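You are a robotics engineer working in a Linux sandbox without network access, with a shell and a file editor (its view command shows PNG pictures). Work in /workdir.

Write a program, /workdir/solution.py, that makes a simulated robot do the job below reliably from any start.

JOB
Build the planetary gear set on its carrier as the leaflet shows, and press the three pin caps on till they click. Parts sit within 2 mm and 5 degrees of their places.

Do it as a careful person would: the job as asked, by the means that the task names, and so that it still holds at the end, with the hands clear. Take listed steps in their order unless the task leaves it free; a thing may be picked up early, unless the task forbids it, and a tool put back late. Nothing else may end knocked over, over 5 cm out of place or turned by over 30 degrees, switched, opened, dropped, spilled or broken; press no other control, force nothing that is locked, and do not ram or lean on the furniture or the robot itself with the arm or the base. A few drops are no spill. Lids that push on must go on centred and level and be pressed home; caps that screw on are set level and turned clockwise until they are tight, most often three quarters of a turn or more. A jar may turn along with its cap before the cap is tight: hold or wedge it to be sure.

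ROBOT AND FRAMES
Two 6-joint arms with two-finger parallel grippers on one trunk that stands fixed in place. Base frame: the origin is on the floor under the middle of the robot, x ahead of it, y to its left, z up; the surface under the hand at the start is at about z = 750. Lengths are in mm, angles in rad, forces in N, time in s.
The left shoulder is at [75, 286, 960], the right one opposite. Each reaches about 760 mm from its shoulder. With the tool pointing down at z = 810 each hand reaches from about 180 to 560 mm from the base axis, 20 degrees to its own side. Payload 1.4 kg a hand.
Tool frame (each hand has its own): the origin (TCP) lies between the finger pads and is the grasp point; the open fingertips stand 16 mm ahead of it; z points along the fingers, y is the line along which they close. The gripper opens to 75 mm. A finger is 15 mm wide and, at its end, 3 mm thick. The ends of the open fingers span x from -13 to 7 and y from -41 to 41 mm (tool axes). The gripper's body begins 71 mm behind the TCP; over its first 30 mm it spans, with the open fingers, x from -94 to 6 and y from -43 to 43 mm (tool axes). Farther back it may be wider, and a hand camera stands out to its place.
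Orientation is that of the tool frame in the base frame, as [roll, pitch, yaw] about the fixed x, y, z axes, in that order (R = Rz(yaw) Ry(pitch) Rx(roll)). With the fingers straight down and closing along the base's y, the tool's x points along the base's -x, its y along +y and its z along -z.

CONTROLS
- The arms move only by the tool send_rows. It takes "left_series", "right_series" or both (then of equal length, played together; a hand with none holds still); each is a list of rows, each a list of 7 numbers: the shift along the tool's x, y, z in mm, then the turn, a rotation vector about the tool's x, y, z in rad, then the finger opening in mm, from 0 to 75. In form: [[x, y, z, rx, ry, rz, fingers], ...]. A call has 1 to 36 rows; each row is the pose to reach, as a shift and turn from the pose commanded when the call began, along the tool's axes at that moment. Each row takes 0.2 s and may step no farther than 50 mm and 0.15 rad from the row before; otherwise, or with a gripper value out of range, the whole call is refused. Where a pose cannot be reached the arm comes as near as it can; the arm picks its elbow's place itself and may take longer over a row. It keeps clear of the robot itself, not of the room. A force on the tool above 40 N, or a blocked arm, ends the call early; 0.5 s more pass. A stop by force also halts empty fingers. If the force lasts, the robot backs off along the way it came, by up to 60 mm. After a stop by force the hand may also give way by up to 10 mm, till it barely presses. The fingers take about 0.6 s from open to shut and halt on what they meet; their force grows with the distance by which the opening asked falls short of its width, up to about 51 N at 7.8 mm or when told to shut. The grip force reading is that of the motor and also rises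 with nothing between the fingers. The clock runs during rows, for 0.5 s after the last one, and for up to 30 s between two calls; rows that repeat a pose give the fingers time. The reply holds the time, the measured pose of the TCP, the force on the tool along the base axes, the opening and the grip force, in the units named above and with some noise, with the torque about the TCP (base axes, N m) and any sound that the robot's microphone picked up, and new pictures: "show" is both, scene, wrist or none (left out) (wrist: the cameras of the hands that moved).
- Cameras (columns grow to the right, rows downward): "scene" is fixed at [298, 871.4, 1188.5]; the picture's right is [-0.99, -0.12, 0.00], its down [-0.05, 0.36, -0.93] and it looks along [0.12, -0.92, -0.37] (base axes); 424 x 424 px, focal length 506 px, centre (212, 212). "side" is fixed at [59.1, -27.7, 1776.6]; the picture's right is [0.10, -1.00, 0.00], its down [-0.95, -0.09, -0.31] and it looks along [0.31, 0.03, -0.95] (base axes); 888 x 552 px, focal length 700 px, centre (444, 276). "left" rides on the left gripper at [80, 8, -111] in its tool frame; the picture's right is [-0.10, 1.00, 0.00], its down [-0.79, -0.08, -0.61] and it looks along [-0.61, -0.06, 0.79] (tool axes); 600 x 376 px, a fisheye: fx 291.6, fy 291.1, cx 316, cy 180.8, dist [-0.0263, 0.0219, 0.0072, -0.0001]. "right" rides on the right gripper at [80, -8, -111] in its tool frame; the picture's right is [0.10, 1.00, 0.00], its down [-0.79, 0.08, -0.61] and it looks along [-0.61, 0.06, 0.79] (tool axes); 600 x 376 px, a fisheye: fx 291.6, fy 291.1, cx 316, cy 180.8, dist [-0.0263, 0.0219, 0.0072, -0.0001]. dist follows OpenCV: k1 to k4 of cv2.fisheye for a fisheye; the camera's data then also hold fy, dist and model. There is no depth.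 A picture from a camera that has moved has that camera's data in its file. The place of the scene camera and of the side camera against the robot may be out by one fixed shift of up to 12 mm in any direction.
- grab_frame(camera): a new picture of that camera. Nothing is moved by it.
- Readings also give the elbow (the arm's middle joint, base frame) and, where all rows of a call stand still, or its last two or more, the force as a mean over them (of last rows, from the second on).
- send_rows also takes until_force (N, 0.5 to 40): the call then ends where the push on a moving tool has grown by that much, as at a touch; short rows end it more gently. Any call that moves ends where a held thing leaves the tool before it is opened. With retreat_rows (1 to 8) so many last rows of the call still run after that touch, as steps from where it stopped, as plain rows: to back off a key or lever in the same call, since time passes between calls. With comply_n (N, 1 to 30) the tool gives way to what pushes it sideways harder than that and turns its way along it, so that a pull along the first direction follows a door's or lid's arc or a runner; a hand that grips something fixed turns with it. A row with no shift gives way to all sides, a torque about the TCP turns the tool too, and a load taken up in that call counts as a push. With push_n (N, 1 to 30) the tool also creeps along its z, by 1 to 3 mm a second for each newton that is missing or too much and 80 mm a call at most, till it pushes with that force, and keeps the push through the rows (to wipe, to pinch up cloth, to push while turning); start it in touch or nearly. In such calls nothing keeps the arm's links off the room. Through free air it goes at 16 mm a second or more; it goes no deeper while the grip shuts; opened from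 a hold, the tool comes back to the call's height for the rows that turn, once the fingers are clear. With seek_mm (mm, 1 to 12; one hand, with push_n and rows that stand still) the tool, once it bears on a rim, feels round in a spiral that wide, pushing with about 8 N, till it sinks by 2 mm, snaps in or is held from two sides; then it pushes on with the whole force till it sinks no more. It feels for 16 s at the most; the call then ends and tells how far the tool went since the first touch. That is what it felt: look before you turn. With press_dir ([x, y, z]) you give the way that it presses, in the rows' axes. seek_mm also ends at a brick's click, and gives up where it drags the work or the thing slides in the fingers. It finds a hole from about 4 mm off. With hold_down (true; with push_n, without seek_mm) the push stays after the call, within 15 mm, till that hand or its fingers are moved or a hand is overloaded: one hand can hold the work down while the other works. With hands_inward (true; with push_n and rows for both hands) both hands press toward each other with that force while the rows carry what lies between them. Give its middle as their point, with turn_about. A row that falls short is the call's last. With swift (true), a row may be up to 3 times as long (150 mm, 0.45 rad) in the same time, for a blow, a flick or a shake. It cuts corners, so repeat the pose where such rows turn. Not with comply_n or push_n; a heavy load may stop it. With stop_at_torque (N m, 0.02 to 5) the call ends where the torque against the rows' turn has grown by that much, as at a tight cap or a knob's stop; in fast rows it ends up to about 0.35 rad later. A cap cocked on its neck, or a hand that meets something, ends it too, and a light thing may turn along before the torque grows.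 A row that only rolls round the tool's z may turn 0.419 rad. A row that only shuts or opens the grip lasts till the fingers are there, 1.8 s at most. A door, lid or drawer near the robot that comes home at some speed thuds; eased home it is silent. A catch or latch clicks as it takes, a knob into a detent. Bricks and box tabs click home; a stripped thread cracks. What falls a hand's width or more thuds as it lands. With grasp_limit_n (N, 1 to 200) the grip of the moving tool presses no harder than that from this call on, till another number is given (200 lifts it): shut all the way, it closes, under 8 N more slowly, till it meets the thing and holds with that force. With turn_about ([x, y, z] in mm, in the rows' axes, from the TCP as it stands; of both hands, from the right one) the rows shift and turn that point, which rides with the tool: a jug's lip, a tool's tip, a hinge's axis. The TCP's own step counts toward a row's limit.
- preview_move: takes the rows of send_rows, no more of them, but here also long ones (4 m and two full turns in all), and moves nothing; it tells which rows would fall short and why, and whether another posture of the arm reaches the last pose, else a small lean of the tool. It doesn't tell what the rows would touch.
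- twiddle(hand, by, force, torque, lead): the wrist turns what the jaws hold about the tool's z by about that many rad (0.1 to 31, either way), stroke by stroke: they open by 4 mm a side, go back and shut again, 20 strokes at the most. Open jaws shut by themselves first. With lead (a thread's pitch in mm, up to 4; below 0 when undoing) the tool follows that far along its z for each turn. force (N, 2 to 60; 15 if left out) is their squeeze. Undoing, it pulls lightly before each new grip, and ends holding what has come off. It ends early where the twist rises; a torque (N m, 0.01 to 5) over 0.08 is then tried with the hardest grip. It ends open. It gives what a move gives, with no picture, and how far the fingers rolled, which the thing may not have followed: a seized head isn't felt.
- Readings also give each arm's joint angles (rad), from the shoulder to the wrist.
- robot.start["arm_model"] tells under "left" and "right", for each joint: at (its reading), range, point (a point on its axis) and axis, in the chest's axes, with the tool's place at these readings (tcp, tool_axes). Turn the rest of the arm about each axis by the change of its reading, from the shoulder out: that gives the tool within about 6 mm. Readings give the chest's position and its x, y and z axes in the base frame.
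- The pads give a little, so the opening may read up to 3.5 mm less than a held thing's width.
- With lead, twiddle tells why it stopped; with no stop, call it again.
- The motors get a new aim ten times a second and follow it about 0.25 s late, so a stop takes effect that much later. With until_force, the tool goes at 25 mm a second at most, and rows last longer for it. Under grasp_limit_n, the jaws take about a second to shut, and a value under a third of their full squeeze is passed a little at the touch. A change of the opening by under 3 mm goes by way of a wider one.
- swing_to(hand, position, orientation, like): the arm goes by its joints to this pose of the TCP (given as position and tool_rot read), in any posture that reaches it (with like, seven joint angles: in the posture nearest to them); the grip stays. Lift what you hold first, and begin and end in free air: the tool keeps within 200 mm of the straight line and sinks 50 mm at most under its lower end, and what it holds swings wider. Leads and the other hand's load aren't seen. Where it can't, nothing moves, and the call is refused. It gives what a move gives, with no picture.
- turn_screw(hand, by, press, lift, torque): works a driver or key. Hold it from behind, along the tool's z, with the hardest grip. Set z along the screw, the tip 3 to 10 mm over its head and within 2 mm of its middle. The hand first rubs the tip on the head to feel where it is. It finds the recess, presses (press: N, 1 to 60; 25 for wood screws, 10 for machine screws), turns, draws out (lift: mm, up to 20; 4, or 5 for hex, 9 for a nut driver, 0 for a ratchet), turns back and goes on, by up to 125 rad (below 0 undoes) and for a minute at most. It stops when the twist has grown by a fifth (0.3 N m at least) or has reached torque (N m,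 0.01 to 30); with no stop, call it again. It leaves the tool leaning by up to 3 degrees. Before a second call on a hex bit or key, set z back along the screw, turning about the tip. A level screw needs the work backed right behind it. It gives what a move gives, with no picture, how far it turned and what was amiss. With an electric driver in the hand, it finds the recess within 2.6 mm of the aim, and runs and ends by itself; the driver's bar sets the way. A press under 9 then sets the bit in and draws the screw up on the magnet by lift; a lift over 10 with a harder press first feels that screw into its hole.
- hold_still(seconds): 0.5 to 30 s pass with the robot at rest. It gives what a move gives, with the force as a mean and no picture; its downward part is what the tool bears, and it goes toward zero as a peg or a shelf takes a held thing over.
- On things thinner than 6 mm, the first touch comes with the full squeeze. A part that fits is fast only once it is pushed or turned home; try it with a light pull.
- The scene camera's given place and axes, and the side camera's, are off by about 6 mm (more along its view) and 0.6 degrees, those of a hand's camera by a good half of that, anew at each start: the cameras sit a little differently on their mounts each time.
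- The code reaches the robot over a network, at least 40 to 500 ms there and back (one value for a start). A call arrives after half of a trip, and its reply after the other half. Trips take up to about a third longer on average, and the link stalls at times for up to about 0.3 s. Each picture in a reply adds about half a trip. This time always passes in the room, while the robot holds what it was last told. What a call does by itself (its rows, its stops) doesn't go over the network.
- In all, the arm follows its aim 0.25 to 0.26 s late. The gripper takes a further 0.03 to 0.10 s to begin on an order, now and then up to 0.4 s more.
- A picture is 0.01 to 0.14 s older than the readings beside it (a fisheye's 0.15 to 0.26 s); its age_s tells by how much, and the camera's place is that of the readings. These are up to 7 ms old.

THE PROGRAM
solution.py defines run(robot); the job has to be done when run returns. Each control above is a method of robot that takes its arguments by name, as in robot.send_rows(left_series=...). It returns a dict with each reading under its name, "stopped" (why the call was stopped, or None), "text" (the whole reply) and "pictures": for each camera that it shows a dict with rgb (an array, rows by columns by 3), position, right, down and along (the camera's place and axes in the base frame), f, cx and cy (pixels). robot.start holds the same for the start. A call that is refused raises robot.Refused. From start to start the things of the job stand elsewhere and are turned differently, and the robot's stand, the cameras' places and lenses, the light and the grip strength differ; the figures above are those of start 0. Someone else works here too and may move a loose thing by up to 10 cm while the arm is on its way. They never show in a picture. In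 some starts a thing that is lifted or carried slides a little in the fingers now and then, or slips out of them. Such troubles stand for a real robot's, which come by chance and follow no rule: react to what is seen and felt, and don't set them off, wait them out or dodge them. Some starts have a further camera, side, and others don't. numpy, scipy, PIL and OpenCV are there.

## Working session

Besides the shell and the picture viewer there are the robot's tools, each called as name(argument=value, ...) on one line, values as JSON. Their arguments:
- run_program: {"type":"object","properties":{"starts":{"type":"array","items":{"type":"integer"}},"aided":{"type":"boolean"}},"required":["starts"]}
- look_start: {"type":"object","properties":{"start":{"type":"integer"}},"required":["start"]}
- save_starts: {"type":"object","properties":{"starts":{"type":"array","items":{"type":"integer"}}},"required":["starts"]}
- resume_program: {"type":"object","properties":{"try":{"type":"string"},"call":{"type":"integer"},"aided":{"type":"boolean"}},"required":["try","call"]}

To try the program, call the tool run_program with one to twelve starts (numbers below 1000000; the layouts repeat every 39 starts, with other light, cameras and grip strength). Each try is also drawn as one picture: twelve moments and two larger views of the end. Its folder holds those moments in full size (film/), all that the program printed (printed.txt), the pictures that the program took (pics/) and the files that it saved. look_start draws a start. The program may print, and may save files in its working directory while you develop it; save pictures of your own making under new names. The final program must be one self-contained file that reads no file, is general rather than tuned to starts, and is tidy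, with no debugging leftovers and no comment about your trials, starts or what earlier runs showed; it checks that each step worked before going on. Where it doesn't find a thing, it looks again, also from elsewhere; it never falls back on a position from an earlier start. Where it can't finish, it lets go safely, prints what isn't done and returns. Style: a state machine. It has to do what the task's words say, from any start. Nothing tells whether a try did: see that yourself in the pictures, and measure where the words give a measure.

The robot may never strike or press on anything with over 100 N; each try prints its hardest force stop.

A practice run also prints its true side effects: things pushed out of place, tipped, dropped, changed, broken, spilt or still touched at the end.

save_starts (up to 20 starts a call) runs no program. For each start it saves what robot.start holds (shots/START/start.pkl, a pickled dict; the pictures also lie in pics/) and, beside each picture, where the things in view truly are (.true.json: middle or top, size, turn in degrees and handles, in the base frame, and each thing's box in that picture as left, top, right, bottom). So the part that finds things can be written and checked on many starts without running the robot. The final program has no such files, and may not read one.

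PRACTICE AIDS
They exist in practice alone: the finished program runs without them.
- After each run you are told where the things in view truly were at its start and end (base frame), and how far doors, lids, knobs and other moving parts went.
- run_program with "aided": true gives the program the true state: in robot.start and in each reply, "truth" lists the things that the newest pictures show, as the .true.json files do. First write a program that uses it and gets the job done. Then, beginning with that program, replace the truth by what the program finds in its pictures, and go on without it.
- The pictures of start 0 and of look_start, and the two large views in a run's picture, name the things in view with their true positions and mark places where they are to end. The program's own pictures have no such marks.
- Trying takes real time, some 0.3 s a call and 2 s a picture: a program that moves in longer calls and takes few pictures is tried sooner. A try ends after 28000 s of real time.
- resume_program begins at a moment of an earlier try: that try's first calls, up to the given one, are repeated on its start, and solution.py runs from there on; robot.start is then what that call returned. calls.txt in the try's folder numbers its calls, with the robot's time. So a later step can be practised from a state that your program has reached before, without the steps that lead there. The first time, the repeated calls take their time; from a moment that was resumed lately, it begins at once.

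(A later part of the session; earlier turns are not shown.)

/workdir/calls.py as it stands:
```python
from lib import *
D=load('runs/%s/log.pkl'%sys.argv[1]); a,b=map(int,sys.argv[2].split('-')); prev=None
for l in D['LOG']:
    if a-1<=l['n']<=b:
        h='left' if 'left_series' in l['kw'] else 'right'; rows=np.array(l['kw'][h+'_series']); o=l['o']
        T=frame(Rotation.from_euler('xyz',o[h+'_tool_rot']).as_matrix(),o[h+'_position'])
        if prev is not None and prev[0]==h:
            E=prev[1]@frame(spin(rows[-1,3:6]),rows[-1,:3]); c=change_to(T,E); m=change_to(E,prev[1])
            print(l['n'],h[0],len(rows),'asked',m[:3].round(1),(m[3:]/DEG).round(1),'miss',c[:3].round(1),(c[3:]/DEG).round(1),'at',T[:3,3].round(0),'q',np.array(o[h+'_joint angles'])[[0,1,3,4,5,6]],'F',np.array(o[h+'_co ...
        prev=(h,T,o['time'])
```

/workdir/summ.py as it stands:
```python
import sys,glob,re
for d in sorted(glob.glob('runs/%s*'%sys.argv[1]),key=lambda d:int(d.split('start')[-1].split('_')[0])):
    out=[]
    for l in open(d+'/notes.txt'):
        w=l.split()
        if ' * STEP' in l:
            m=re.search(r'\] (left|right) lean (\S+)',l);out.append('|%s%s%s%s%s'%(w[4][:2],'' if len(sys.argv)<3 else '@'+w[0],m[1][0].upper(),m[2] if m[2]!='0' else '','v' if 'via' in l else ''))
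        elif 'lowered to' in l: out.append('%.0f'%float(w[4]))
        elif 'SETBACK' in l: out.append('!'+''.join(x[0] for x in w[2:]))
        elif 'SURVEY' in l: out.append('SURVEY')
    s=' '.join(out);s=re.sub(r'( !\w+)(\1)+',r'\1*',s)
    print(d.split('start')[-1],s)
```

```bash
cd /workdir; mkdir -p src_024 && cp src/* src_024/; python3 summ.py 024 n; for d in runs/024_*; do echo $d; grep "RING\|ring off" $d/notes.txt | grep "RING" ; done; cat ringoff2.py; ls runs/024_start254
```

```text
242 |wa@73L30 !tfdncotw |wa@95L30 !sir8(hthtltttcpintmo |wa@121R10v |wa@145L20 0 |wa@182L20 -1 |wa@219L20 -0 |be@254L20 -2 |be@290L20 -1 |be@324R40 -2 |su@362L10 -0 |pl@394L20 19 20 0 |pl@466L10 !tfdncotp |pl@485L30 19 -1 |pl@537L10 0 |ri@574L -1 |sp@610L10 0 |ca@642L20 0 |ca@676L30 0 |ca@710R30 1
250 |wa@78R10v |wa@103L10 0 |wa@138R20 1 |wa@172L10 -1 |be@206Rv |be@229L10 -0 |be@262L -1 |be@295L10 0 |su@327L 0 |pl@360L10 -1 |pl@399L !tpinlt |pl@412R-10 -2 |pl@451L10 -0 |ri@488L -0 |sp@524L 2 |ca@559R30 0 |ca@594L20 -1 |ca@628L10 1
253 |wa@79R10 0 |wa@112R !twhso |wa@132R-20 -2 |wa@161R -1 |be@193L -1 |be@226R -1 |be@261R10 -1 |su@294L10 -1 |pl@329R10 10 9 9 9 9 9 !tpdngi |pl@466R10 -1 |pl@502R 18 -1 |pl@557R -1 |ri@594L -1 |sp@631L 1 |ca@664R10 1 |ca@698L20 0 |ca@731R10 1
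254 |wa@75L -0 |wa@110Rv |wa@134L -1 |wa@168L20 -1 |be@202L20 -0 |be@238R20v |be@262L -1 |be@296L -2 |su@329L20 -0 |pl@364L 0 |pl@403R10v |pl@426L 0 |pl@463Rv |pl@486L -1 |ri@523L -1 |sp@561L 1 |ca@590L10 2 |ca@621L20 -1 |ca@659R30 1
256 |wa@75L10 !tfdncotw |wa@86L10 -0 |wa@122Rv |wa@146L 0 |wa@180L20 -0 |be@212L10 -1 |be@246Rv |be@270L -1 |be@304R20v |be@328L -0 |su@361L -1 |pl@393L 0 |pl@430L -1 |pl@470Rv !sir7(hthtltttcpintmo |pl@491L20 -3 |ri@528L -2 |sp@566L -0 |ca@597L10 -0 |ca@630L10 1 |ca@664L10 0
257 |wa@75R20 1 |wa@110L10 0 |wa@146R10 1 |be@178R20 33 0 |be@224R10 -0 |be@257R10 -1 |su@291L10 -0 |pl@326R20 20 19 -0 |pl@396R10 !tphso |pl@415R10 -1 |pl@452R10 -1 |ri@490L10 0 |sp@526L10 1 |ca@557R20 1 |ca@591R10 1 |ca@624R10 !tfdncotc |ca@643R20 -0
258 |wa@75L -0 |wa@108L -1 |wa@141L20 -2 |be@175L -1 |be@208L20 -1 |be@241L30 -2 |su@277L 0 |pl@308L20 -1 |pl@348L -2 |pl@386L -2 |ri@424L -1 |sp@460L 1 |ca@490L 2 |ca@524Rv |ca@546L10 0 |ca@577L10 !tcinlt |ca@588L10 0
261 |wa@73L30 !tfdncotw |wa@96L30 -1 |wa@133R10v |wa@158L10 1 |wa@192R20 1 |be@224R40 33 -0 |be@269R20 0 |be@300R30 -2 |su@335L20 0 |pl@367R40 1 |pl@405R20v |pl@430L10 -0 |pl@471R20 -0 |ri@511L10 2 |sp@546L20 0 |ca@578R40 8 3 |ca@623R50v |ca@658L20 0 |ca@691R50v |ca@716R20 1
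262 |wa@77L30 !tfdncotw |wa@98L20 0 |wa@133Rv |wa@157L10 0 |wa@189L20 -0 |be@225R20v |be@248L20 1 |be@283Rv |be@306L10 1 |be@338L30 -1 |su@373L10 1 |pl@406L20 -0 |pl@446Rv |pl@469L10 -0 |pl@508R40 19 20 19 19 19 19 !tpdngi |pl@644L30 20 4 |ri@699L10 0 !trcbm |sp@796L 1 |ca@830R40 -0 |ca@867Rv |ca@889L10 0 |ca@923R30 0
266 |wa@75L30 0 |wa@110L30 !tfdncotw |wa@131Rv |wa@156L10 -1 |wa@189L20 -1 |be@225R30v |be@249L30 -1 |be@281L40v |be@306L10 -1 |be@339L40 -1 |su@376L20 0 |pl@408L30 -0 |pl@448R30v |pl@473L10 -1 |pl@512L30 -2 |ri@551L -0 |sp@587L20 -0 |ca@621L30 -0 |ca@654L20 -0 |ca@690R10v |ca@712L30 -1
268 |wa@79L10 !twinlt |wa@92L10 -2 |wa@131R10v |wa@156L -2 |wa@189L10 0 |be@223R30v |be@244L10 -1 |be@279R30v !tbinlt !sir2(htfottpila4N(rafatstcpintmo !sir1(htfottpila4N(rafatstcpintmo |be@289R30 -0 |be@322L20 -1 |su@357L10 -0 |pl@387L10 18 -1 |pl@440L20 -1 |pl@480Rv |pl@504L10 !sir8(hthtltttcpintmo |pl@524L -2 |ri@563L 2 |sp@623L10 0 |ca@653L10 2 |ca@687Rv |ca@709L10 1 |ca@742R30 8 9 10 2
269 |wa@76R30 1 |wa@110R20 0 |wa@145R20 0 |be@179R30 0 |be@212R20 -1 |be@244R40 1 |su@281L20 1 |pl@312R30 18 -2 |pl@366Rv |pl@389L20 1 |pl@428R20 1 |ri@466L20 3 |sp@597L20 1 |ca@629R30 8 2 |ca@676L20 0 |ca@711R40 -0
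runs/024_start242
608 * RING [-0.95 -0.39  0.  ]
runs/024_start250
522 * RING [-0.29  0.8   0.  ]
runs/024_start253
629 * RING [-0.1   0.71  0.  ]
runs/024_start254
559 * RING [-0.99  0.56  0.  ]
runs/024_start256
564 * RING [-0.8   0.63  0.  ]
runs/024_start257
524 * RING [ 0.67 -0.22  0.  ]
runs/024_start258
458 * RING [-0.79 -0.32  0.  ]
runs/024_start261
544 * RING [-0.95  0.41  0.  ]
runs/024_start262
734 * RING [1.02 0.9  0.  ]
757 * RING [1.93 1.12 0.  ]
780 * RING [2.13 0.7  0.  ]
runs/024_start266
585 * RING [-0.61  1.08  0.  ]
runs/024_start268
596 * RING [-1.38  1.07  0.  ]
621 * RING [0.74 0.34 0.  ]
runs/024_start269
501 * RING [-2.16  1.13  0.  ]
525 * RING [1.81 0.89 0.  ]
549 * RING [1.23 0.95 0.  ]
572 * RING [0.97 1.4  0.  ]
595 * RING [0.47 1.26 0.  ]
from show import *
A=[]
for d in sorted(glob.glob('runs/%s*'%sys.argv[1])):
    D=views('/workdir/'+d);V=D['VIEWS'];row=[];offs=[]
    for v in V:
        if v['tag'] in ('after ring','after spider','after cap') and v['file']:
            view=v['view'];shape,base=v['items'][0][:2];k,p=v['items'][1][:2]
            solids=shape.solids+tuple(s.moved((inverse(base)@p)[:3,3]) for s in k.solids)
            inner=replace(shape,edges=tuple(e for e in shape.edges if e.radius<50),solids=solids);ring=replace(RING,solids=solids)
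            off=np.zeros(3);pose=base
            for _ in range(3):
                whole=replace(inner,edges=inner.edges+(RING.edges[0].moved(off),))
                w=fit_shape(view,whole,pose,spread_of(4,3,1*DEG,1.5*DEG),2);pose=w.pose
                f,b=(fit_shape(view,s,pose,spread_of(3,.02,.01*DEG,2*DEG),7) for s in (ring,inner))
                off=(inverse(b.pose)@f.pose)[:3,3];pose=b.pose
            o=f.pose[:2,3]-b.pose[:2,3];offs.append((o,unit(view.eye[:2]-pose[:2,3]),k.name))
            row.append('%s %s %.2f/%.2f'%(k.name[0],o.round(1),b.support,f.support))
    print(d[-3:],*row,sep=' | ')
    m=np.mean([o[0] for o in offs],0)
    A+=[(*(o-m),(o-m)@e) for o,e,k in offs]
A=np.array(A);print(A.std(0),A.mean(0))
calls.txt
ck_105.pkl
ck_129.pkl
ck_144.pkl
ck_164.pkl
ck_179.pkl
ck_200.pkl
ck_213.pkl
ck_234.pkl
ck_259.pkl
ck_274.pkl
ck_294.pkl
ck_307.pkl
ck_327.pkl
ck_342.pkl
ck_362.pkl
ck_376.pkl
ck_399.pkl
ck_423.pkl
ck_437.pkl
ck_459.pkl
ck_483.pkl
ck_497.pkl
ck_521.pkl
ck_535.pkl
ck_555.pkl
ck_559.pkl
ck_571.pkl
ck_588.pkl
ck_600.pkl
ck_619.pkl
ck_633.pkl
ck_655.pkl
ck_669.pkl
ck_689.pkl
ck_71.pkl
ck_85.pkl
film
film.png
log.pkl
notes.txt
pics
printed.txt
solution.py
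```

```bash
cd /workdir && awk '$1>=715 && $1<=800' runs/024_start262/notes.txt | grep -v "carrier \[" | cut -c1-170; echo; awk '$1>=480 && $1<=597' runs/024_start269/notes.txt | grep -v "carrier \[\|descend" | cut -c1-170
```

```text
715 descend [-7.03  4.75  4.92] [ 1.88  2.14 -0.26] lead [ 7.03 -4.75 13.62] lag 4.0 [-0.5 -0.3 -4.8]
716 descend [-5.83  5.05  0.62] [ 1.83  1.91 -0.15] lead [ 1.75 -1.51  0.  ] lag 0.0 [ 4.8 -2.8 -3.3]
717 held -0.1:0.87 -0.1:0.82 -3.7:0.13 -8.9:0.02 [0.09 0.11] [-0.23 -0.23  0.  ]
718 descend [-2.62  1.97 26.9 ] [0.85 0.5  0.02] lead [ 0.79 -0.59  0.  ] lag 0.0 [ 1.4 -1.  -2.3]
719 descend [ 0.38 -1.53 25.2 ] [ 0.07 -0.04 -0.24] lead [-0.38  1.53 -5.3 ] lag 5.3 [ 3.9 -0.8 -2.8]
720 descend [ 0.18 -0.83 23.8 ] [-0.04  0.07 -0.09] lead [-6.73  6.43 -9.85] lag 10.0 [-2.7  0.6 -2. ]
720 *   blocked at 20.8 [ 0.12 -0.98]
721 rock [ 1.58  0.37 13.9 ] [ 1.03 -0.08 -0.46] lead [-7.55  4.74 -0.39] [ 1.7 -1.  -3.2]
722 descend [1.38 0.07 5.3 ] [ 0.08 -0.1   0.05] lead [-1.38 -0.07  1.21] lag 0.0 [ 0.4 -0.2 -4.2]
723 descend [1.78 0.07 4.1 ] [ 0.07 -0.04  0.05] lead [-1.78 -0.07 -2.89] lag 4.1 [ 3.2 -0.6 -3.2]
724 descend [ 0.68 -0.73  2.9 ] [ 0.02 -0.04 -0.08] lead [-5.69  4.85 -6.91] lag 7.0 [-2.   1.  -1.2]
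725 descend [ 0.88 -0.53  3.  ] [ 0.07  0.13 -0.07] lead [-7.05  5.6  -9.87] lag 10.0 [ 1.3 -0.8 -1.1]
725 *   lowered to 0.0 [ 0.87 -0.53 -0.  ] [ 1.3 -0.8 -1.1]
728 STATE check
730 seated? ring base 0.32 0.7:0.51 0.89
730 STATE centre
732 ring off [0.74 0.87] 0.78 0.35 [ 0.28 -0.96  0.  ]
734 ring off [1.15 0.62] 0.79 0.38 [-0.96 -0.28  0.  ]
734 * RING [1.02 0.9  0.  ]
737 descend [-2.46  0.47 26.04] [ 0.01  1.03 -0.32] lead [ 0.74 -0.14  0.  ] lag 0.0 [-2.2  0.2  0.2]
738 descend [ 0.74 -0.13 21.24] [ 0.15 -0.05  0.1 ] lead [-0.74  0.13 -2.2 ] lag 2.2 [ 0.6 -0.5  0.5]
739 descend [-0.46  0.37 13.94] [ 0.15 -0.05  0.1 ] lead [ 0.14 -0.11  0.  ] lag 0.0 [ 1.  -0.2 -0.2]
740 descend [ 1.34 -0.53  7.74] [ 0.05 -0.28  0.08] lead [-0.4   0.16  0.  ] lag 0.0 [-1.9  1.4  0.2]
741 descend [-0.56  0.17  0.44] [0.15 0.01 0.1 ] lead [ 0.17 -0.05  0.  ] lag 0.0 [-0.7  0.4  0.6]
742 ring off [2.71 0.8 ] 0.58 0.36 [-0.55 -0.83  0.  ]
744 ring off [2.89 0.95] 0.73 0.27 [-0.54 -0.84  0.  ]
746 ring off [2.98 1.28] 0.68 0.37 [-0.54 -0.84  0.  ]
748 ring off [2.97 1.28] 0.70 0.26 [-0.55 -0.84  0.  ]
753 STATE centre
755 ring off [1.57 1.05] 0.79 0.39 [ 0.26 -0.96  0.  ]
757 ring off [2.03 1.  ] 0.82 0.40 [-0.96 -0.27  0.  ]
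757 * RING [1.93 1.12 0.  ]
760 descend [ 1.43 -1.02 26.59] [-0.22  0.   -0.3 ] lead [-0.43  0.31  0.  ] lag 0.0 [ 2.  -1.2  1.1]
761 descend [-1.07  0.48 20.39] [-0.    0.3   0.03] lead [ 0.32 -0.14  0.  ] lag 0.0 [-3.1  1.3 -0.1]
762 descend [-0.87  0.18 11.19] [0.12 0.02 0.05] lead [ 0.26 -0.05  0.  ] lag 0.0 [ 1.  -1.4  0.2]
763 descend [0.13 0.28 5.79] [0.12 0.02 0.16] lead [-0.04 -0.08 -1.6 ] lag 1.6 [-1.1  0.1  0.4]
764 descend [ 1.93 -0.22  0.79] [-0.09 -0.39  0.23] lead [-0.58  0.07  0.  ] lag 0.0 [ 1.5 -0.1  0.4]
765 ring off [3.06 1.21] 0.61 0.31 [-0.56 -0.83  0.  ]
767 ring off [3.57 0.6 ] 0.68 0.30 [-0.56 -0.83  0.  ]
769 ring off [2.87 1.29] 0.74 0.23 [-0.56 -0.83  0.  ]
771 ring off [3.59 0.77] 0.73 0.26 [-0.56 -0.83  0.  ]
776 STATE centre
778 ring off [1.72 0.53] 0.78 0.37 [ 0.28 -0.96  0.  ]
780 ring off [2.12 0.98] 0.84 0.39 [-0.96 -0.29  0.  ]
780 * RING [2.13 0.7  0.  ]
783 descend [-1.44  0.79 27.15] [-0.1   0.37 -0.12] lead [ 0.43 -0.24  0.  ] lag 0.0 [-1.9  0.7  0.9]
784 descend [ 0.66 -1.01 21.45] [-0.08 -0.09 -0.24] lead [-0.2  0.3 -1.3] lag 1.3 [ 0.9 -0.3 -0.2]
785 descend [-0.04  0.59 12.55] [-0.08 -0.03 -0.12] lead [ 0.01 -0.18  0.  ] lag 0.0 [-3.9  1.9  0. ]
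786 descend [ 0.86 -0.71  7.25] [-0.03 -0.09  0.12] lead [-0.26  0.21 -1.7 ] lag 1.7 [ 1.5 -0.9  0.2]
787 descend [-0.84  1.09 -0.55] [0.19 0.21 0.16] lead [ 0.25 -0.33  0.  ] lag 0.0 [-1.9  1.5  0.8]
788 ring off [1.7  2.53] 0.54 0.25 [-0.55 -0.83  0.  ]
790 ring off [3.15 1.3 ] 0.69 0.31 [-0.55 -0.84  0.  ]
792 ring off [2.95 1.38] 0.63 0.17 [-0.55 -0.84  0.  ]
792 SETBACK the ring cannot be measured
792 STATE recover
793 STATE choose
793 STATE inspect
796 inspected spider [336.01 188.74 750.  ] 4.0 [0. 0. 0.] 1
796 STATE pick
796 * STEP 11 spider [336.01 188.74 750.  ] left lean 0 pick 20 put 232 cost 2.4 
798 pregrasp spider [ 0.11  0.17 -0.41] 0.62 0.90
799 descend [ 0.2   0.93 19.49] [0.46 0.18 0.04] lead [-0.06 -0.28  0.  ] lag 0.0 [-1.7  0.9  1.3]
800 descend [ 0.3   0.63 12.89] [ 0.06 -0.35  0.14] lead [-0.09 -0.19  0.  ] lag 0.0 [-0.7  0.9  0.5]

481 held -0.7:0.60 -2.1:0.41 -3.6:0.31 -9.4:0.02 [0.57 0.7 ] [-0.03 -0.85 -0.05]
484 held -0.7:0.45 -2.0:0.34 -3.6:0.33 -9.4:0.02 [0.41 0.61] [-0.18 -0.71 -0.02]
487 *   blocked at 23.4 [-1.35  1.1 ]
488 rock [-1.64  0.07 25.54] [-0.15  0.35 -0.49] lead [ -6.32   6.57 -10.85] [-1.3  1.1  0.6]
488 *   blocked at 22.5 [-1.94  0.02]
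489 rock [-2.14  1.87 15.24] [ 0.4   0.12 -0.21] lead [-5.68  4.78 -1.4 ] [-3.6  2.8 -5. ]
492 *   lowered to 2.8 [-2.3   0.84  2.75] [ 0.9  0.1 -1.3]
495 STATE check
497 seated? ring base 0.38 -1.1:0.74 0.83
497 STATE centre
499 ring off [-2.51  1.1 ] 0.78 0.43 [ 0.21 -0.98  0.  ]
501 ring off [-2.06  0.93] 0.81 0.38 [-0.98 -0.19  0.  ]
501 * RING [-2.16  1.13  0.  ]
510 ring off [-0.86  0.41] 0.81 0.35 [-0.46 -0.89  0.  ]
512 ring off [-0.87  0.6 ] 0.77 0.32 [-0.45 -0.89  0.  ]
514 ring off [-0.62  2.12] 0.80 0.37 [-0.47 -0.88  0.  ]
516 ring off [0.38 1.51] 0.71 0.31 [-0.46 -0.89  0.  ]
521 STATE centre
523 ring off [0.97 0.7 ] 0.78 0.39 [ 0.18 -0.98  0.  ]
525 ring off [1.91 1.12] 0.79 0.43 [-0.98 -0.2   0.  ]
525 * RING [1.81 0.89 0.  ]
534 ring off [0.49 1.69] 0.71 0.38 [-0.47 -0.88  0.  ]
536 ring off [0.49 1.88] 0.70 0.40 [-0.46 -0.89  0.  ]
538 ring off [0.45 1.99] 0.82 0.40 [-0.47 -0.88  0.  ]
540 ring off [0.45 2.  ] 0.78 0.36 [-0.45 -0.89  0.  ]
545 STATE centre
547 ring off [0.76 0.89] 0.81 0.46 [ 0.2  -0.98  0.  ]
549 ring off [1.35 0.79] 0.80 0.37 [-0.98 -0.21  0.  ]
549 * RING [1.23 0.95 0.  ]
557 ring off [0.13 1.87] 0.75 0.46 [-0.47 -0.88  0.  ]
559 ring off [0.48 1.87] 0.79 0.40 [-0.46 -0.89  0.  ]
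561 ring off [0.6  2.06] 0.78 0.41 [-0.46 -0.89  0.  ]
563 ring off [0.27 1.99] 0.77 0.42 [-0.46 -0.89  0.  ]
568 STATE centre
570 ring off [0.14 1.26] 0.86 0.46 [ 0.2  -0.98  0.  ]
572 ring off [1.15 1.23] 0.83 0.40 [-0.98 -0.21  0.  ]
572 * RING [0.97 1.4  0.  ]
580 ring off [0.1  1.94] 0.78 0.41 [-0.48 -0.88  0.  ]
582 ring off [0.18 1.54] 0.76 0.46 [-0.46 -0.89  0.  ]
584 ring off [0.08 1.67] 0.82 0.44 [-0.47 -0.89  0.  ]
586 ring off [0.08 1.7 ] 0.82 0.43 [-0.46 -0.89  0.  ]
591 STATE centre
593 ring off [0.13 1.22] 0.74 0.46 [ 0.23 -0.97  0.  ]
595 ring off [0.58 1.02] 0.79 0.41 [-0.98 -0.22  0.  ]
595 * RING [0.47 1.26 0.  ]
595 STATE choose
595 STATE inspect
597 inspected spider [328.87 241.92 750.  ] 4.0 [0. 0. 0.] 1
597 STATE pick
597 * STEP 11 spider [328.87 241.92 750.  ] left lean 20 pick 300 put 313 cost 3.7 
```

```bash
cd /workdir && python3 calls.py 024_start262 735-778 | cut -c1-200; cat show.py
```

```text
735 l 17 asked [ 13.2  35.8 -65.1] [-3.6 -6.8 73.3] miss [ 0.1 -0.9  1.6] [-0.2  0.1 -0.7] at [493. 117. 838.] q [0.4  0.89 1.09 1.01 1.67 0.41] F [ 2.  -1.1  1.2] w 22.0 dt 4.7
736 l 1 asked [0. 0. 0.] [0. 0. 0.] miss [-0.1 -0.1  0. ] [0. 0. 0.] at [493. 117. 838.] q [0.4  0.89 1.09 1.01 1.67 0.41] F [ 0.5 -0.7  1.1] w 22.0 dt 1.1
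737 l 12 asked [ 0.1  0.6 -7. ] [ 0.6 -0.2  0.2] miss [-2.2  0.3 -3.9] [-0.1  0.5  0.3] at [490. 118. 827.] q [0.4  0.9  1.12 0.98 1.68 0.43] F [-2.2  0.2  0.2] w 22.0 dt 3.6
738 l 12 asked [ 1.7 -0.3 -7. ] [-0.  -0.7  0.2] miss [ 1.5 -0.3  2.2] [ 0.2 -0.4  0.2] at [494. 117. 822.] q [0.4  0.9  1.14 0.95 1.69 0.43] F [ 0.6 -0.5  0.5] w 22.0 dt 3.3
739 l 12 asked [ 0.  0. -7.] [0. 0. 0.] miss [-1.2  0.5 -0.3] [0. 0. 0.] at [492. 118. 815.] q [0.4  0.91 1.16 0.92 1.69 0.43] F [ 1.  -0.2 -0.2] w 22.0 dt 3.3
740 l 12 asked [ 0.3 -0.3 -7. ] [-0.1  0.  -0.1] miss [ 1.5 -0.6  0.8] [ 0.  -0.3  0. ] at [494. 117. 809.] q [0.4  0.92 1.16 0.9  1.69 0.43] F [-1.9  1.4  0.2] w 22.0 dt 3.2
741 l 12 asked [-0.9  0.4 -7. ] [-0.   0.2 -0.1] miss [-1.   0.3 -0.3] [0.1 0.1 0.1] at [492. 117. 801.] q [0.4  0.93 1.18 0.89 1.69 0.43] F [-0.7  0.4  0.6] w 22.0 dt 3.2
742 l 1 asked [0. 0. 0.] [0. 0. 0.] miss [0. 0. 0.] [0. 0. 0.] at [492. 117. 801.] q [0.4  0.93 1.18 0.89 1.69 0.43] F [-1.1  1.   1. ] w 22.0 dt 1.1
743 l 2 asked [0. 0. 0.] [0. 0. 0.] miss [ 1.  -1.7 -0.1] [-0.5 -0.2 -0.1] at [493. 116. 801.] q [0.4  0.93 1.18 0.88 1.68 0.43] F [-0.1 -0.6  0.5] w 10.6 dt 1.9
744 l 1 asked [0. 0. 0.] [0. 0. 0.] miss [0. 0. 0.] [0. 0. 0.] at [493. 116. 801.] q [0.4  0.93 1.18 0.88 1.68 0.43] F [ 0.7 -1.1  0.9] w 10.6 dt 1.0
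745 l 36 asked [-1.2 -1.   0. ] [0. 0. 0.] miss [1.3 1.  0.1] [ 0.2 -0.3  0.1] at [494. 116. 801.] q [0.41 0.92 1.19 0.87 1.69 0.43] F [ 0.7 -1.3 -0.1] w 10.6 dt 8.4
746 l 1 asked [0. 0. 0.] [0. 0. 0.] miss [ 0.   0.  -0.1] [0. 0. 0.] at [494. 116. 801.] q [0.41 0.92 1.19 0.87 1.69 0.43] F [-0.2  0.5 -0.5] w 10.6 dt 1.1
747 l 36 asked [-1.3 -1.4 -0. ] [0. 0. 0.] miss [ 0.9  0.6 -0.1] [ 0.1 -0.2  0.1] at [493. 115. 801.] q [0.41 0.92 1.19 0.87 1.69 0.44] F [-2.3  1.3  0.4] w 10.6 dt 8.3
748 l 1 asked [0. 0. 0.] [0. 0. 0.] miss [0.  0.  0.1] [0. 0. 0.] at [493. 115. 801.] q [0.41 0.92 1.19 0.87 1.69 0.44] F [-2.7  1.5 -0.2] w 10.6 dt 1.1
749 l 36 asked [-1.3 -1.4 -0. ] [0. 0. 0.] miss [1.1 0.7 0.1] [ 0.1 -0.1  0. ] at [493. 114. 801.] q [0.41 0.92 1.19 0.87 1.7  0.44] F [ 1.2 -1.3  0.7] w 10.6 dt 8.4
750 l 2 asked [0. 0. 0.] [0. 0. 0.] miss [-0.4  0.3 -0.3] [0.1 0.  0.1] at [492. 114. 801.] q [0.41 0.92 1.2  0.87 1.7  0.44] F [0.2 1.1 0.2] w 21.7 dt 1.4
751 l 12 asked [-0.3 -0.  20. ] [0. 0. 0.] miss [-3.6  1.9 -6.7] [ 0.5  1.4 -0.2] at [489. 116. 814.] q [0.41 0.91 1.16 0.94 1.7  0.44] F [-1.2  0.3 -1. ] w 21.7 dt 3.3
752 l 3 asked [ 0.2 -0.2 20. ] [0. 0. 0.] miss [-0.5 -0.1 -1. ] [-0.   0.  -0.1] at [488. 116. 833.] q [0.41 0.89 1.12 0.99 1.69 0.44] F [-0.9  0.7 -1.1] w 21.7 dt 1.4
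753 l 2 asked [0. 0. 0.] [0. 0. 0.] miss [ 0.3 -0.9  1.9] [-0.1 -0.1  0.2] at [489. 115. 835.] q [0.41 0.89 1.11 1.   1.69 0.44] F [ 0.7  0.3 -0.7] w 74.9 dt 1.6
754 l 5 asked [-15.8 -66.5  56.2] [-1.  -0.9 16.2] miss [1.2 1.1 5.4] [-0.8 -0.6 -0.2] at [474.  50. 897.] q [0.53 0.94 0.78 1.31 1.73 0.84] F [-2.5  1.9 -0.2] w 74.9 dt 1.9
755 l 1 asked [0. 0. 0.] [0. 0. 0.] miss [ 0.  -0.1  0. ] [-0.   0.  -0.1] at [474.  50. 897.] q [0.53 0.94 0.78 1.31 1.73 0.84] F [-2.2  1.6 -0.2] w 74.9 dt 1.1
756 l 18 asked [ 6.8 33.6  3. ] [  4.4   7.1 -89.9] miss [ 0.3 -1.1 -0.3] [ 0.5 -0.1  0.7] at [481.  82. 900.] q [ 0.53  1.    0.65  1.42  1.55 -0.71] F [ 2.4 -0.5 -0.1] w 74.9 dt 4.8
757 l 1 asked [0. 0. 0.] [0. 0. 0.] miss [0. 0. 0.] [0.1 0.  0. ] at [481.  82. 900.] q [ 0.53  1.    0.65  1.42  1.55 -0.71] F [ 1.4 -0.4  0.7] w 74.9 dt 1.0
758 l 17 asked [ 14.6  36.  -65. ] [-4.3 -6.7 73.3] miss [-1.4 -3.3  2.7] [-0.3 -0.  -1.1] at [494. 115. 837.] q [0.4  0.89 1.1  0.99 1.67 0.42] F [ 3.6 -1.9  1.1] w 22.0 dt 4.8
759 l 1 asked [0. 0. 0.] [0. 0. 0.] miss [ 0.   1.6 -1. ] [0.1 0.1 0.3] at [494. 116. 836.] q [0.4  0.89 1.1  0.99 1.67 0.42] F [ 0.4 -0.5  0.4] w 22.0 dt 1.1
760 l 12 asked [ 0.2  1.3 -7. ] [ 0.7 -0.4  0.4] miss [ 0.9 -0.7 -1.5] [-0.1  0.1  0. ] at [495. 117. 828.] q [0.4  0.9  1.12 0.96 1.69 0.43] F [ 2.  -1.2  1.1] w 22.0 dt 3.6
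761 l 12 asked [-1.   0.7 -7. ] [ 0.2 -0.   0.2] miss [-1.5  0.8  0.8] [0.1 0.3 0.1] at [493. 118. 822.] q [0.4  0.9  1.14 0.95 1.69 0.43] F [-3.1  1.3 -0.1] w 22.0 dt 3.2
762 l 12 asked [ 0.7 -0.3 -7. ] [ 0.  -0.2 -0. ] miss [-0.5  0.  -2.2] [ 0.1 -0.1  0. ] at [493. 118. 812.] q [0.4  0.91 1.16 0.92 1.69 0.43] F [ 1.  -1.4  0.2] w 22.0 dt 3.2
763 l 12 asked [ 0.6 -0.1 -7. ] [-0.1 -0.  -0. ] miss [0.4 0.2 1.6] [0.1 0.  0.1] at [494. 118. 807.] q [0.4  0.92 1.17 0.9  1.69 0.43] F [-1.1  0.1  0.4] w 22.0 dt 3.2
764 l 12 asked [-0.1 -0.2 -5.8] [-0.1 -0.  -0.1] miss [ 1.9 -0.3  0.8] [-0.1 -0.4  0.2] at [496. 118. 802.] q [0.4  0.93 1.18 0.88 1.69 0.43] F [ 1.5 -0.1  0.4] w 22.0 dt 3.2
765 l 1 asked [0. 0. 0.] [0. 0. 0.] miss [ 0.   0.  -0.1] [0. 0. 0.] at [496. 118. 802.] q [0.4  0.93 1.18 0.88 1.69 0.43] F [-0.1  0.3  0.4] w 22.0 dt 1.1
766 l 2 asked [0. 0. 0.] [0. 0. 0.] miss [-0.7 -1.2  0. ] [-0.5  0.3 -0.8] at [495. 117. 802.] q [0.4  0.93 1.17 0.88 1.68 0.42] F [-1.8  0.4  0.6] w 10.4 dt 1.8
767 l 1 asked [0. 0. 0.] [0. 0. 0.] miss [0. 0. 0.] [0. 0. 0.] at [495. 117. 802.] q [0.4  0.93 1.17 0.88 1.68 0.42] F [-1.8  1.   0.6] w 10.4 dt 1.0
768 l 36 asked [-2.4 -0.5  0. ] [0. 0. 0.] miss [ 1.3  1.  -0.4] [-0.1 -0.2  0.6] at [494. 117. 802.] q [0.4  0.92 1.19 0.87 1.68 0.43] F [-1.8  1.5  1.3] w 10.4 dt 8.5
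769 l 1 asked [0. 0. 0.] [0. 0. 0.] miss [-0.2 -0.9  0.2] [-0.  -0.  -0.1] at [494. 116. 802.] q [0.4  0.92 1.19 0.87 1.68 0.43] F [-0.8 -0.7  0.4] w 10.4 dt 1.0
770 l 36 asked [-1.7 -1.2  0. ] [0. 0. 0.] miss [ 0.9  0.3 -0.1] [ 0.  -0.1  0.1] at [493. 115. 802.] q [0.41 0.92 1.2  0.86 1.68 0.44] F [-1.3  1.2 -1.2] w 10.4 dt 8.4
771 l 1 asked [0. 0. 0.] [0. 0. 0.] miss [0.  0.  0.1] [0. 0. 0.] at [493. 115. 802.] q [0.41 0.92 1.2  0.86 1.68 0.44] F [-1.4  0.7  0.3] w 10.4 dt 1.0
772 l 36 asked [-2.5 -0.7  0. ] [0. 0. 0.] miss [ 1.8 -0.  -0. ] [ 0.1 -0.4  0.2] at [492. 115. 802.] q [0.41 0.91 1.21 0.85 1.69 0.44] F [-4.6  1.8 -0.3] w 10.4 dt 8.3
773 l 2 asked [0. 0. 0.] [0. 0. 0.] miss [-1.5  0.9  0.2] [0.1 0.5 0. ] at [491. 116. 802.] q [0.41 0.91 1.21 0.86 1.69 0.44] F [-0.5  0.   0.1] w 22.4 dt 1.5
774 l 12 asked [-0.   0.1 20. ] [0. 0. 0.] miss [-3.5  1.6 -7.1] [ 0.5  1.  -0. ] at [487. 117. 815.] q [0.41 0.9  1.18 0.93 1.69 0.44] F [-0.5  0.6 -0.8] w 22.4 dt 3.3
775 l 3 asked [ 0.3 -0.1 20. ] [0. 0. 0.] miss [-0.7 -0.6  0. ] [ 0.   0.  -0.1] at [487. 116. 835.] q [0.41 0.87 1.13 0.99 1.69 0.44] F [-0.5  0.4 -0.3] w 22.4 dt 1.4
776 l 2 asked [0. 0. 0.] [0. 0. 0.] miss [0.6 0.1 3.2] [ 0.1 -0.4  0. ] at [488. 117. 838.] q [0.41 0.87 1.14 0.99 1.7  0.44] F [-0.5 -0.1  0.3] w 75.0 dt 1.6
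777 l 5 asked [-15.7 -68.3  55.8] [-1.  -0.3 15.9] miss [1.2 0.7 3.3] [-0.3 -0.5 -0.1] at [473.  49. 897.] q [0.53 0.94 0.76 1.33 1.73 0.85] F [0.2 0.  0.1] w 75.0 dt 1.9
778 l 1 asked [0. 0. 0.] [0. 0. 0.] miss [-0.2 -0.2 -0.2] [0. 0. 0.] at [473.  49. 897.] q [0.53 0.94 0.76 1.33 1.73 0.85] F [-1.1  1.2 -1.5] w 75.0 dt 1.0
#!/usr/bin/env python3
# show.py run [tag-substring|n:a-b] [scale] [raw]
import sys;sys.path.insert(0,'/workdir')
from lib import *
def views(run):
    d=run if '/' in run else (glob.glob(f'/workdir/runs/{run}')+glob.glob(f'/workdir/runs/{run}*'))[0]
    D=load(d+'/log.pkl');D['dir']=d;D['startno']=int(d.split('start')[-1].split('_')[0])
    if not os.path.exists(d+'/index.pkl'):
        pickle.dump({int(cv2.imread(f).sum(dtype=np.int64)):f for f in glob.glob(d+'/pics/*.png')},open(d+'/index.pkl','wb'))
    idx=pickle.load(open(d+'/index.pkl','rb'))
    D['VIEWS']=[Lazy(v,file=idx.get(v['lens'].get('sum'))) for v in D['VIEWS']];D['idx']=idx
    return D
class Lazy(dict):
    def __missing__(v,k):
        if k!='view': raise KeyError(k)
        lens=v['lens'] if 'rgb' in v['lens'] else dict(v['lens'],rgb=cv2.imread(v['file'])[...,::-1])
        return View(lens,v['tool'],v['mount'],v['opening'])
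if __name__=='__main__':
    a=sys.argv;V=views(a[1])['VIEWS'];sel=a[2] if len(a)>2 else ''
    if sel.startswith('n:'):
        rs=[list(map(int,r.split('-'))) for r in sel[2:].split(',')];V=[v for v in V if any(r[0]<=v['n']<=r[-1] for r in rs)]
    else: V=[v for v in V if sel in v['tag']]
    sc=int(a[3]) if len(a)>3 else 2;crop=(180,20,450,260) if 'full' not in a else (0,0,600,270)
    ims=[]
    for v in V[:12]:
        im=draw(v['view'],[] if 'raw' in a else v['items'],sc,crop=crop);cv2.putText(im,'%d %s'%(v['n'],v['tag']),(3,14),0,.5,(0,255,255));ims.append(im)
    print(len(V));mont(ims,'/workdir/v/a.png',cols=max(1,min(len(ims),1700//ims[0].shape[1])))
```

```bash
cd /workdir && python3 show.py runs/024_start262 n:732,734,742,744,778,780 3
```

```text
6
```

View /workdir/v/a.png

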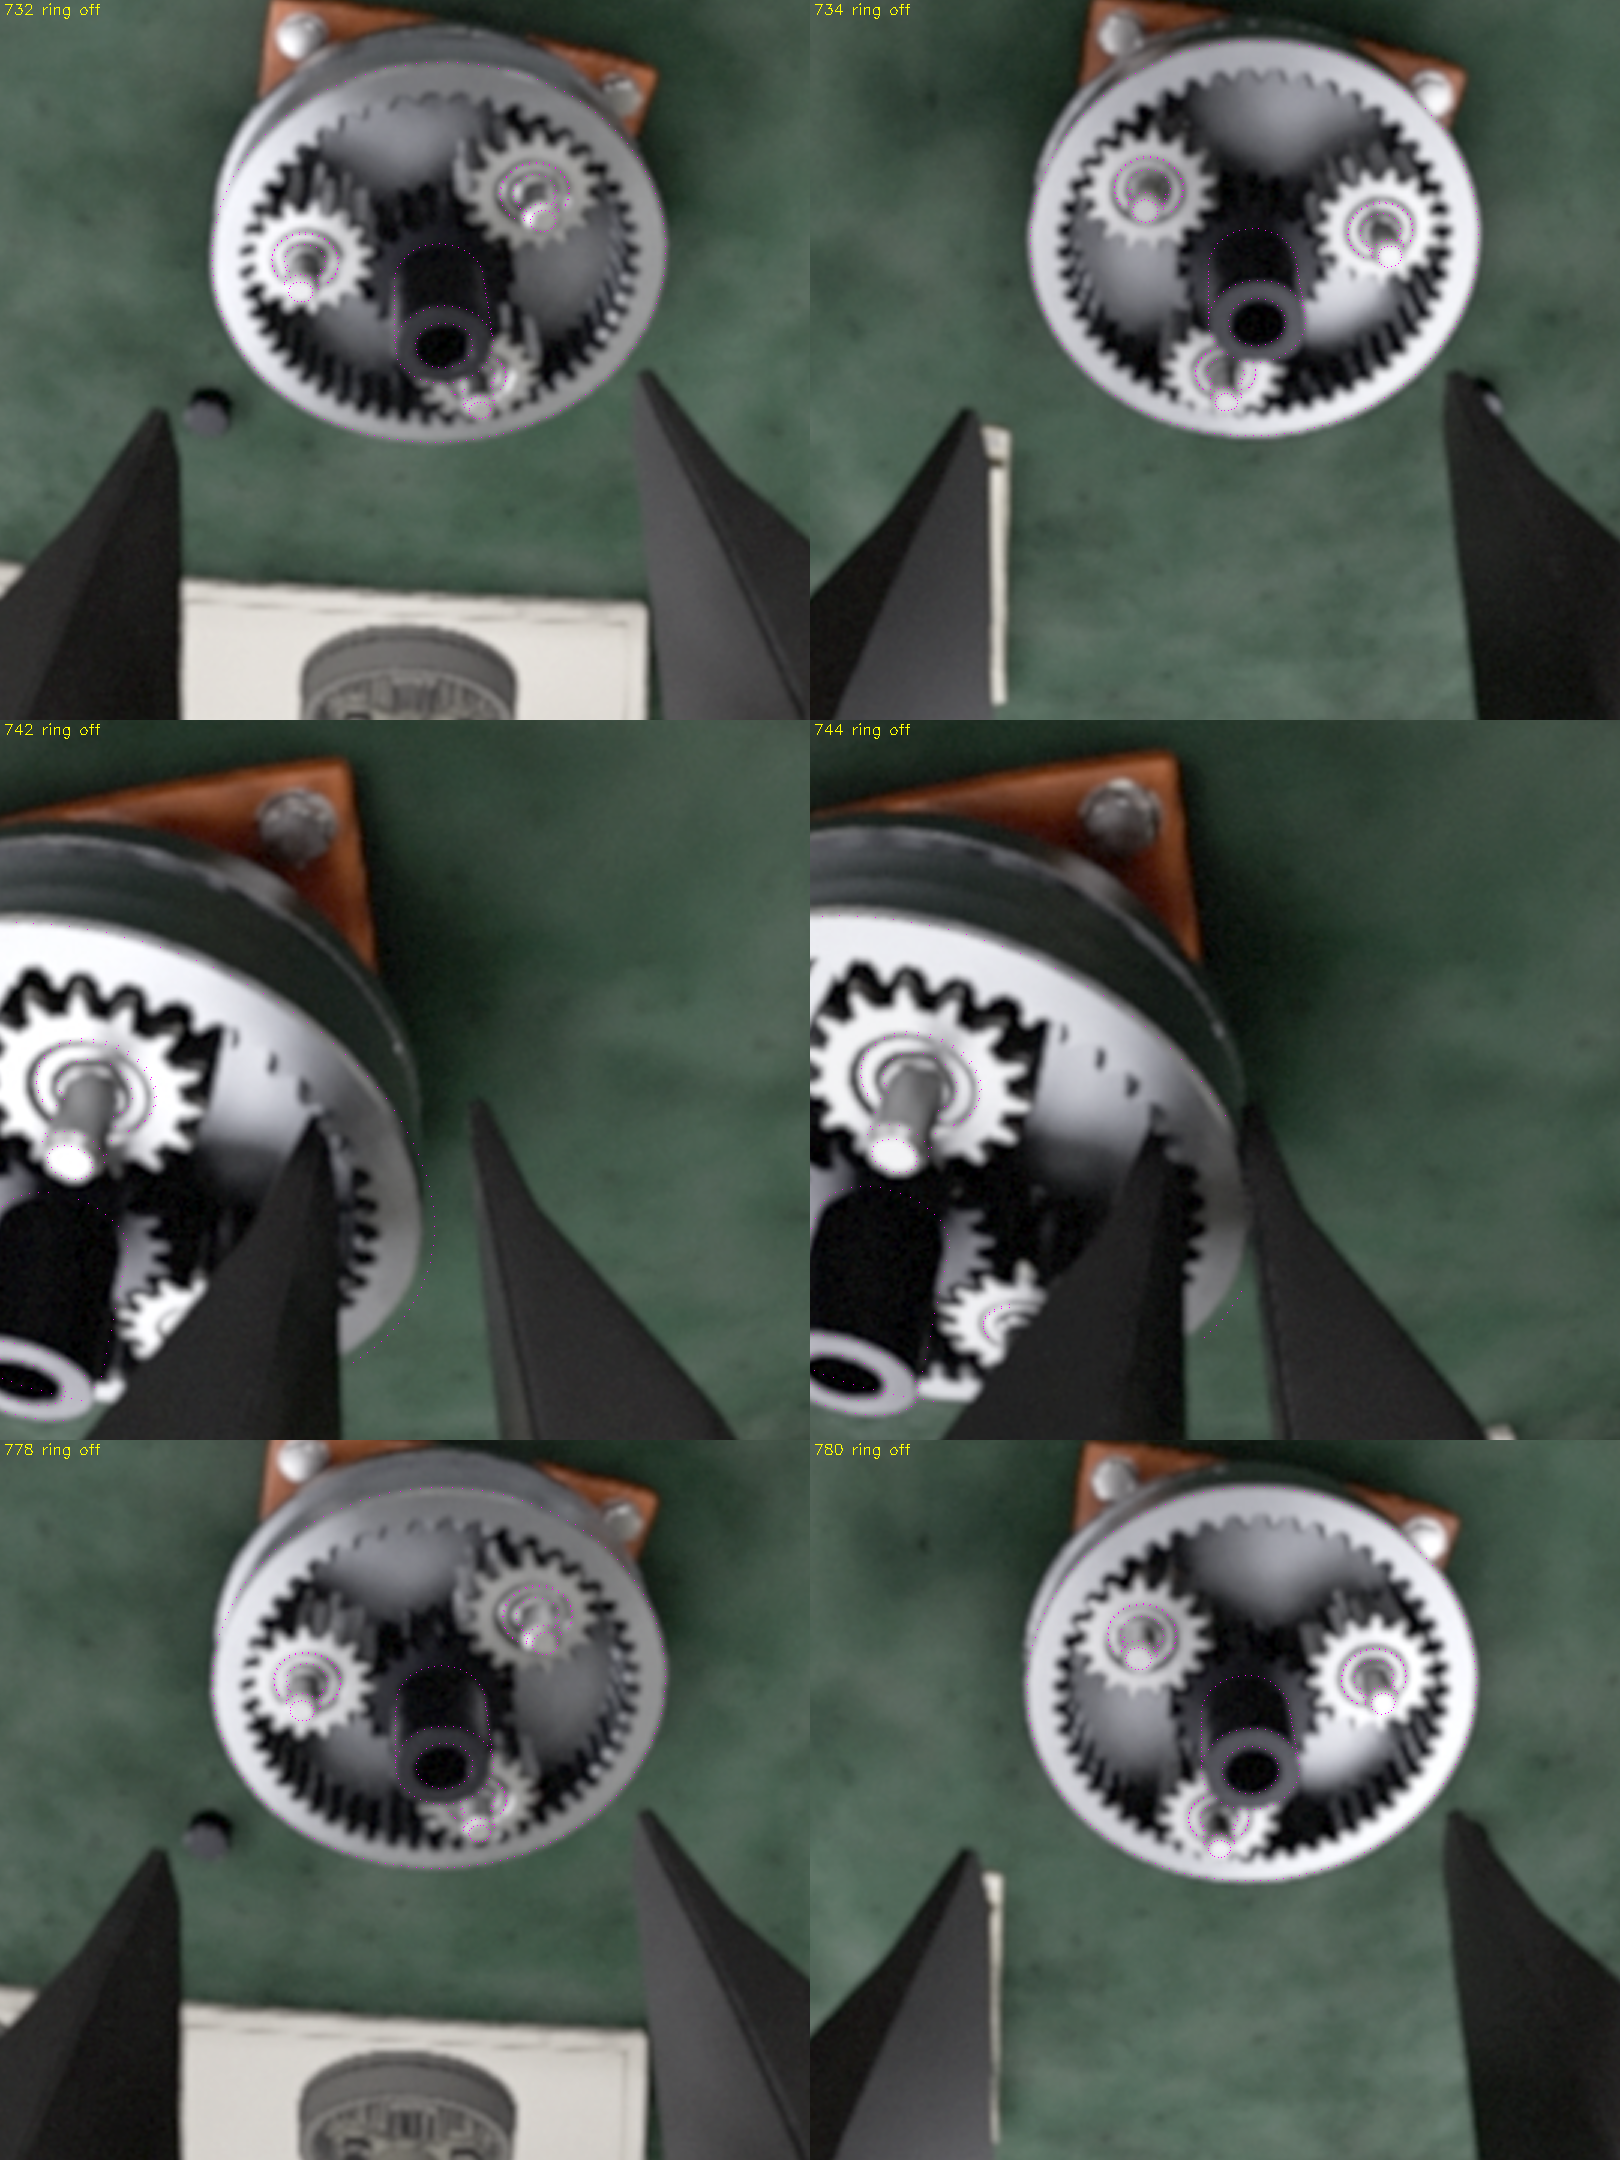

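```bash
cd /workdir && awk '$1>=272 && $1<=292' runs/024_start268/notes.txt | cut -c1-220; python3 calls.py 024_start268 276-288 | cut -c1-220; python3 show.py runs/024_start268 n:275-291 2 full
```

```text
273 STATE check
275 carrier [-0.31 -0.69  0.15] [0.02 0.04 0.06] 0.60 0.73
275 seated? bearing base 0.60 -1.3:0.40 0.85
275 STATE choose
275 STATE inspect
279 inspected bearing [ 622.5  -134.41  750.  ] 4.0 [0. 0. 0.] 1
279 STATE pick
279 * STEP 4 bearing [ 622.5  -134.41  750.  ] right lean 30 pick 20 put 60 cost 1.4 via [296. -12.]
282 pregrasp bearing [ 2.5  -1.32  0.11] 0.16 1.00
282 SETBACK the bearing is no longer there
282 STATE recover
282 STATE choose
282 STATE inspect
284     {} stops so far: 1, the hardest at 40 N | stopped in row 2 (right hand): the force on the tool passed its limit at 40 N (the readings are from after the stop); the commanded pose is now the measured one
284 SETBACK stopped in row 2 (right hand): the force on the tool passed its limit at 40 N (the readings are from after the stop); the commanded pose is now the measured one
284 STATE recover
284 STATE choose
284 STATE inspect
285     {} stops so far: 2, the hardest at 40 N | stopped in row 1 (right hand): the force on the tool passed its limit at 40 N (the readings are from after the stop); the commanded pose is now the measured one
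285 SETBACK stopped in row 1 (right hand): the force on the tool passed its limit at 40 N (the readings are from after the stop); the commanded pose is now the measured one
285 STATE recover
285 STATE choose
285 STATE inspect
286     {} stops so far: 2, the hardest at 40 N
287     {'show': 'wrist'} stops so far: 2, the hardest at 40 N
288     {} stops so far: 2, the hardest at 40 N
289     {'show': 'wrist'} stops so far: 2, the hardest at 40 N
289 inspected bearing [ 623.33 -134.27  750.  ] 4.0 [0. 0. 0.] 1
289 STATE pick
289 * STEP 4 bearing [ 623.33 -134.27  750.  ] right lean 30 pick 350 put 50 cost 4.3 
290     {} stops so far: 2, the hardest at 40 N
291     {'show': 'wrist'} stops so far: 2, the hardest at 40 N
291 pregrasp bearing [ 0.11  0.16 -0.17] 0.65 1.00
292     {} stops so far: 2, the hardest at 40 N
292 descend [ 1.54 -0.56 25.  ] [ 0.21 -0.32  0.26] lead [-1.54  0.56 -2.21] lag 10.9 [ 0.5 -0.5  0.9]
276 l 15 asked [-236.8  300.   140.8] [ 0.8  0.5 40.1] miss [ 2.1  0.8 -1.6] [ 0.2 -0.1  0.1] at [287. 430. 996.] q [-0.51 -0.05  1.79  1.2   1.6   0.06] F [ 0.7 -0.4 -0.5] w 74.2 dt 5.8
278 r 2 asked [0. 0. 0.] [0. 0. 0.] miss [-12.5  -5.6 -24.5] [-1.4  4.4  0.1] at [ 599. -117.  871.] q [0.31 1.13 0.55 1.03 1.54 0.06] F [-3.2 -1.4 -1.3] w 75.0 dt 1.6
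279 r 1 asked [0. 0. 0.] [0. 0. 0.] miss [-3.1 -1.3 -5.3] [-0.3  0.9 -0. ] at [ 596. -118.  866.] q [0.31 1.13 0.57 1.03 1.54 0.06] F [-8.1 -3.1 -3.6] w 75.0 dt 1.1
280 r 2 asked [-12.8  -3.8 -18.5] [-1.1  3.3  0.2] miss [ 9.6  3.8 10. ] [ 0.7 -1.8  0.1] at [ 593. -118.  858.] q [0.31 1.15 0.55 1.05 1.54 0.06] F [-4.6 -0.5 -0.1] w 26.1 dt 4.3
281 r 6 asked [ 40.3   2.7 -43.3] [  4.1 -13.1   3.2] miss [ -1.6   1.1 -16.8] [-0.3  1.  -0. ] at [ 631. -114.  798.] q [ 0.3   1.1   0.96  0.48  1.5  -0.01] F [ 6.7  2.6 -1.5] w 26.1 dt 2.1
282 r 1 asked [0. 0. 0.] [0. 0. 0.] miss [ 5.8  1.8 17.2] [ 0.5 -1.8 -0. ] at [ 637. -113.  815.] q [ 0.3   1.07  0.95  0.48  1.5  -0.01] F [ 7.   1.9 -0.3] w 26.1 dt 1.1
283 r 5 asked [-26.9   1.7  63.2] [-2.8  9.8 -3.5] miss [ 1.5  0.7 17.6] [ 0.7 -1.7  0.1] at [ 612. -110.  896.] q [0.32 1.17 0.39 1.09 1.54 0.06] F [-6.7 -1.5 -1.6] w 26.1 dt 3.5
284 r 2 asked [0. 0. 0.] [0. 0. 0.] miss [-41.5 -14.6 -75.3] [-4.  13.   0.1] at [ 570. -125.  820.] q [0.31 1.22 0.54 1.12 1.53 0.06] F [-10.1  -2.8  -2.8] w 75.0 dt 1.6
285 r 6 asked [38.8 10.8 66.5] [  3.4 -12.1  -0.3] miss [ -68.4  -19.5 -100.2] [-5.7 19.2  0.4] at [ 541. -134.  786.] q [0.32 1.24 0.64 1.14 1.53 0.06] F [3.1 2.2 0.5] w 75.0 dt 2.6
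286 r 11 asked [ 38.8  10.1 105.3] [ 10.2 -33.5  -0.6] miss [3.2 1.3 1.4] [ 0.2 -0.4 -0.1] at [ 583. -122.  893.] q [0.32 0.65 1.45 0.29 1.55 0.07] F [3.7 1.1 1. ] w 75.0 dt 4.6
287 r 1 asked [0. 0. 0.] [0. 0. 0.] miss [-0.4  0.  -0.9] [-0.1  0.1  0.1] at [ 582. -122.  892.] q [0.32 0.65 1.46 0.29 1.55 0.07] F [4.  1.4 1.1] w 75.0 dt 1.0
288 r 10 asked [ 33.2 -23.2  -5.1] [-11.6   5.1  38.9] miss [-3.3 -1.8 -2.3] [-0.2  0.  -0.2] at [ 612. -147.  885.] q [ 0.22  1.02  0.72  0.94  1.24 -0.68] F [-8.1 -1.7 -1.5] w 75.0 dt 3.9
6
```

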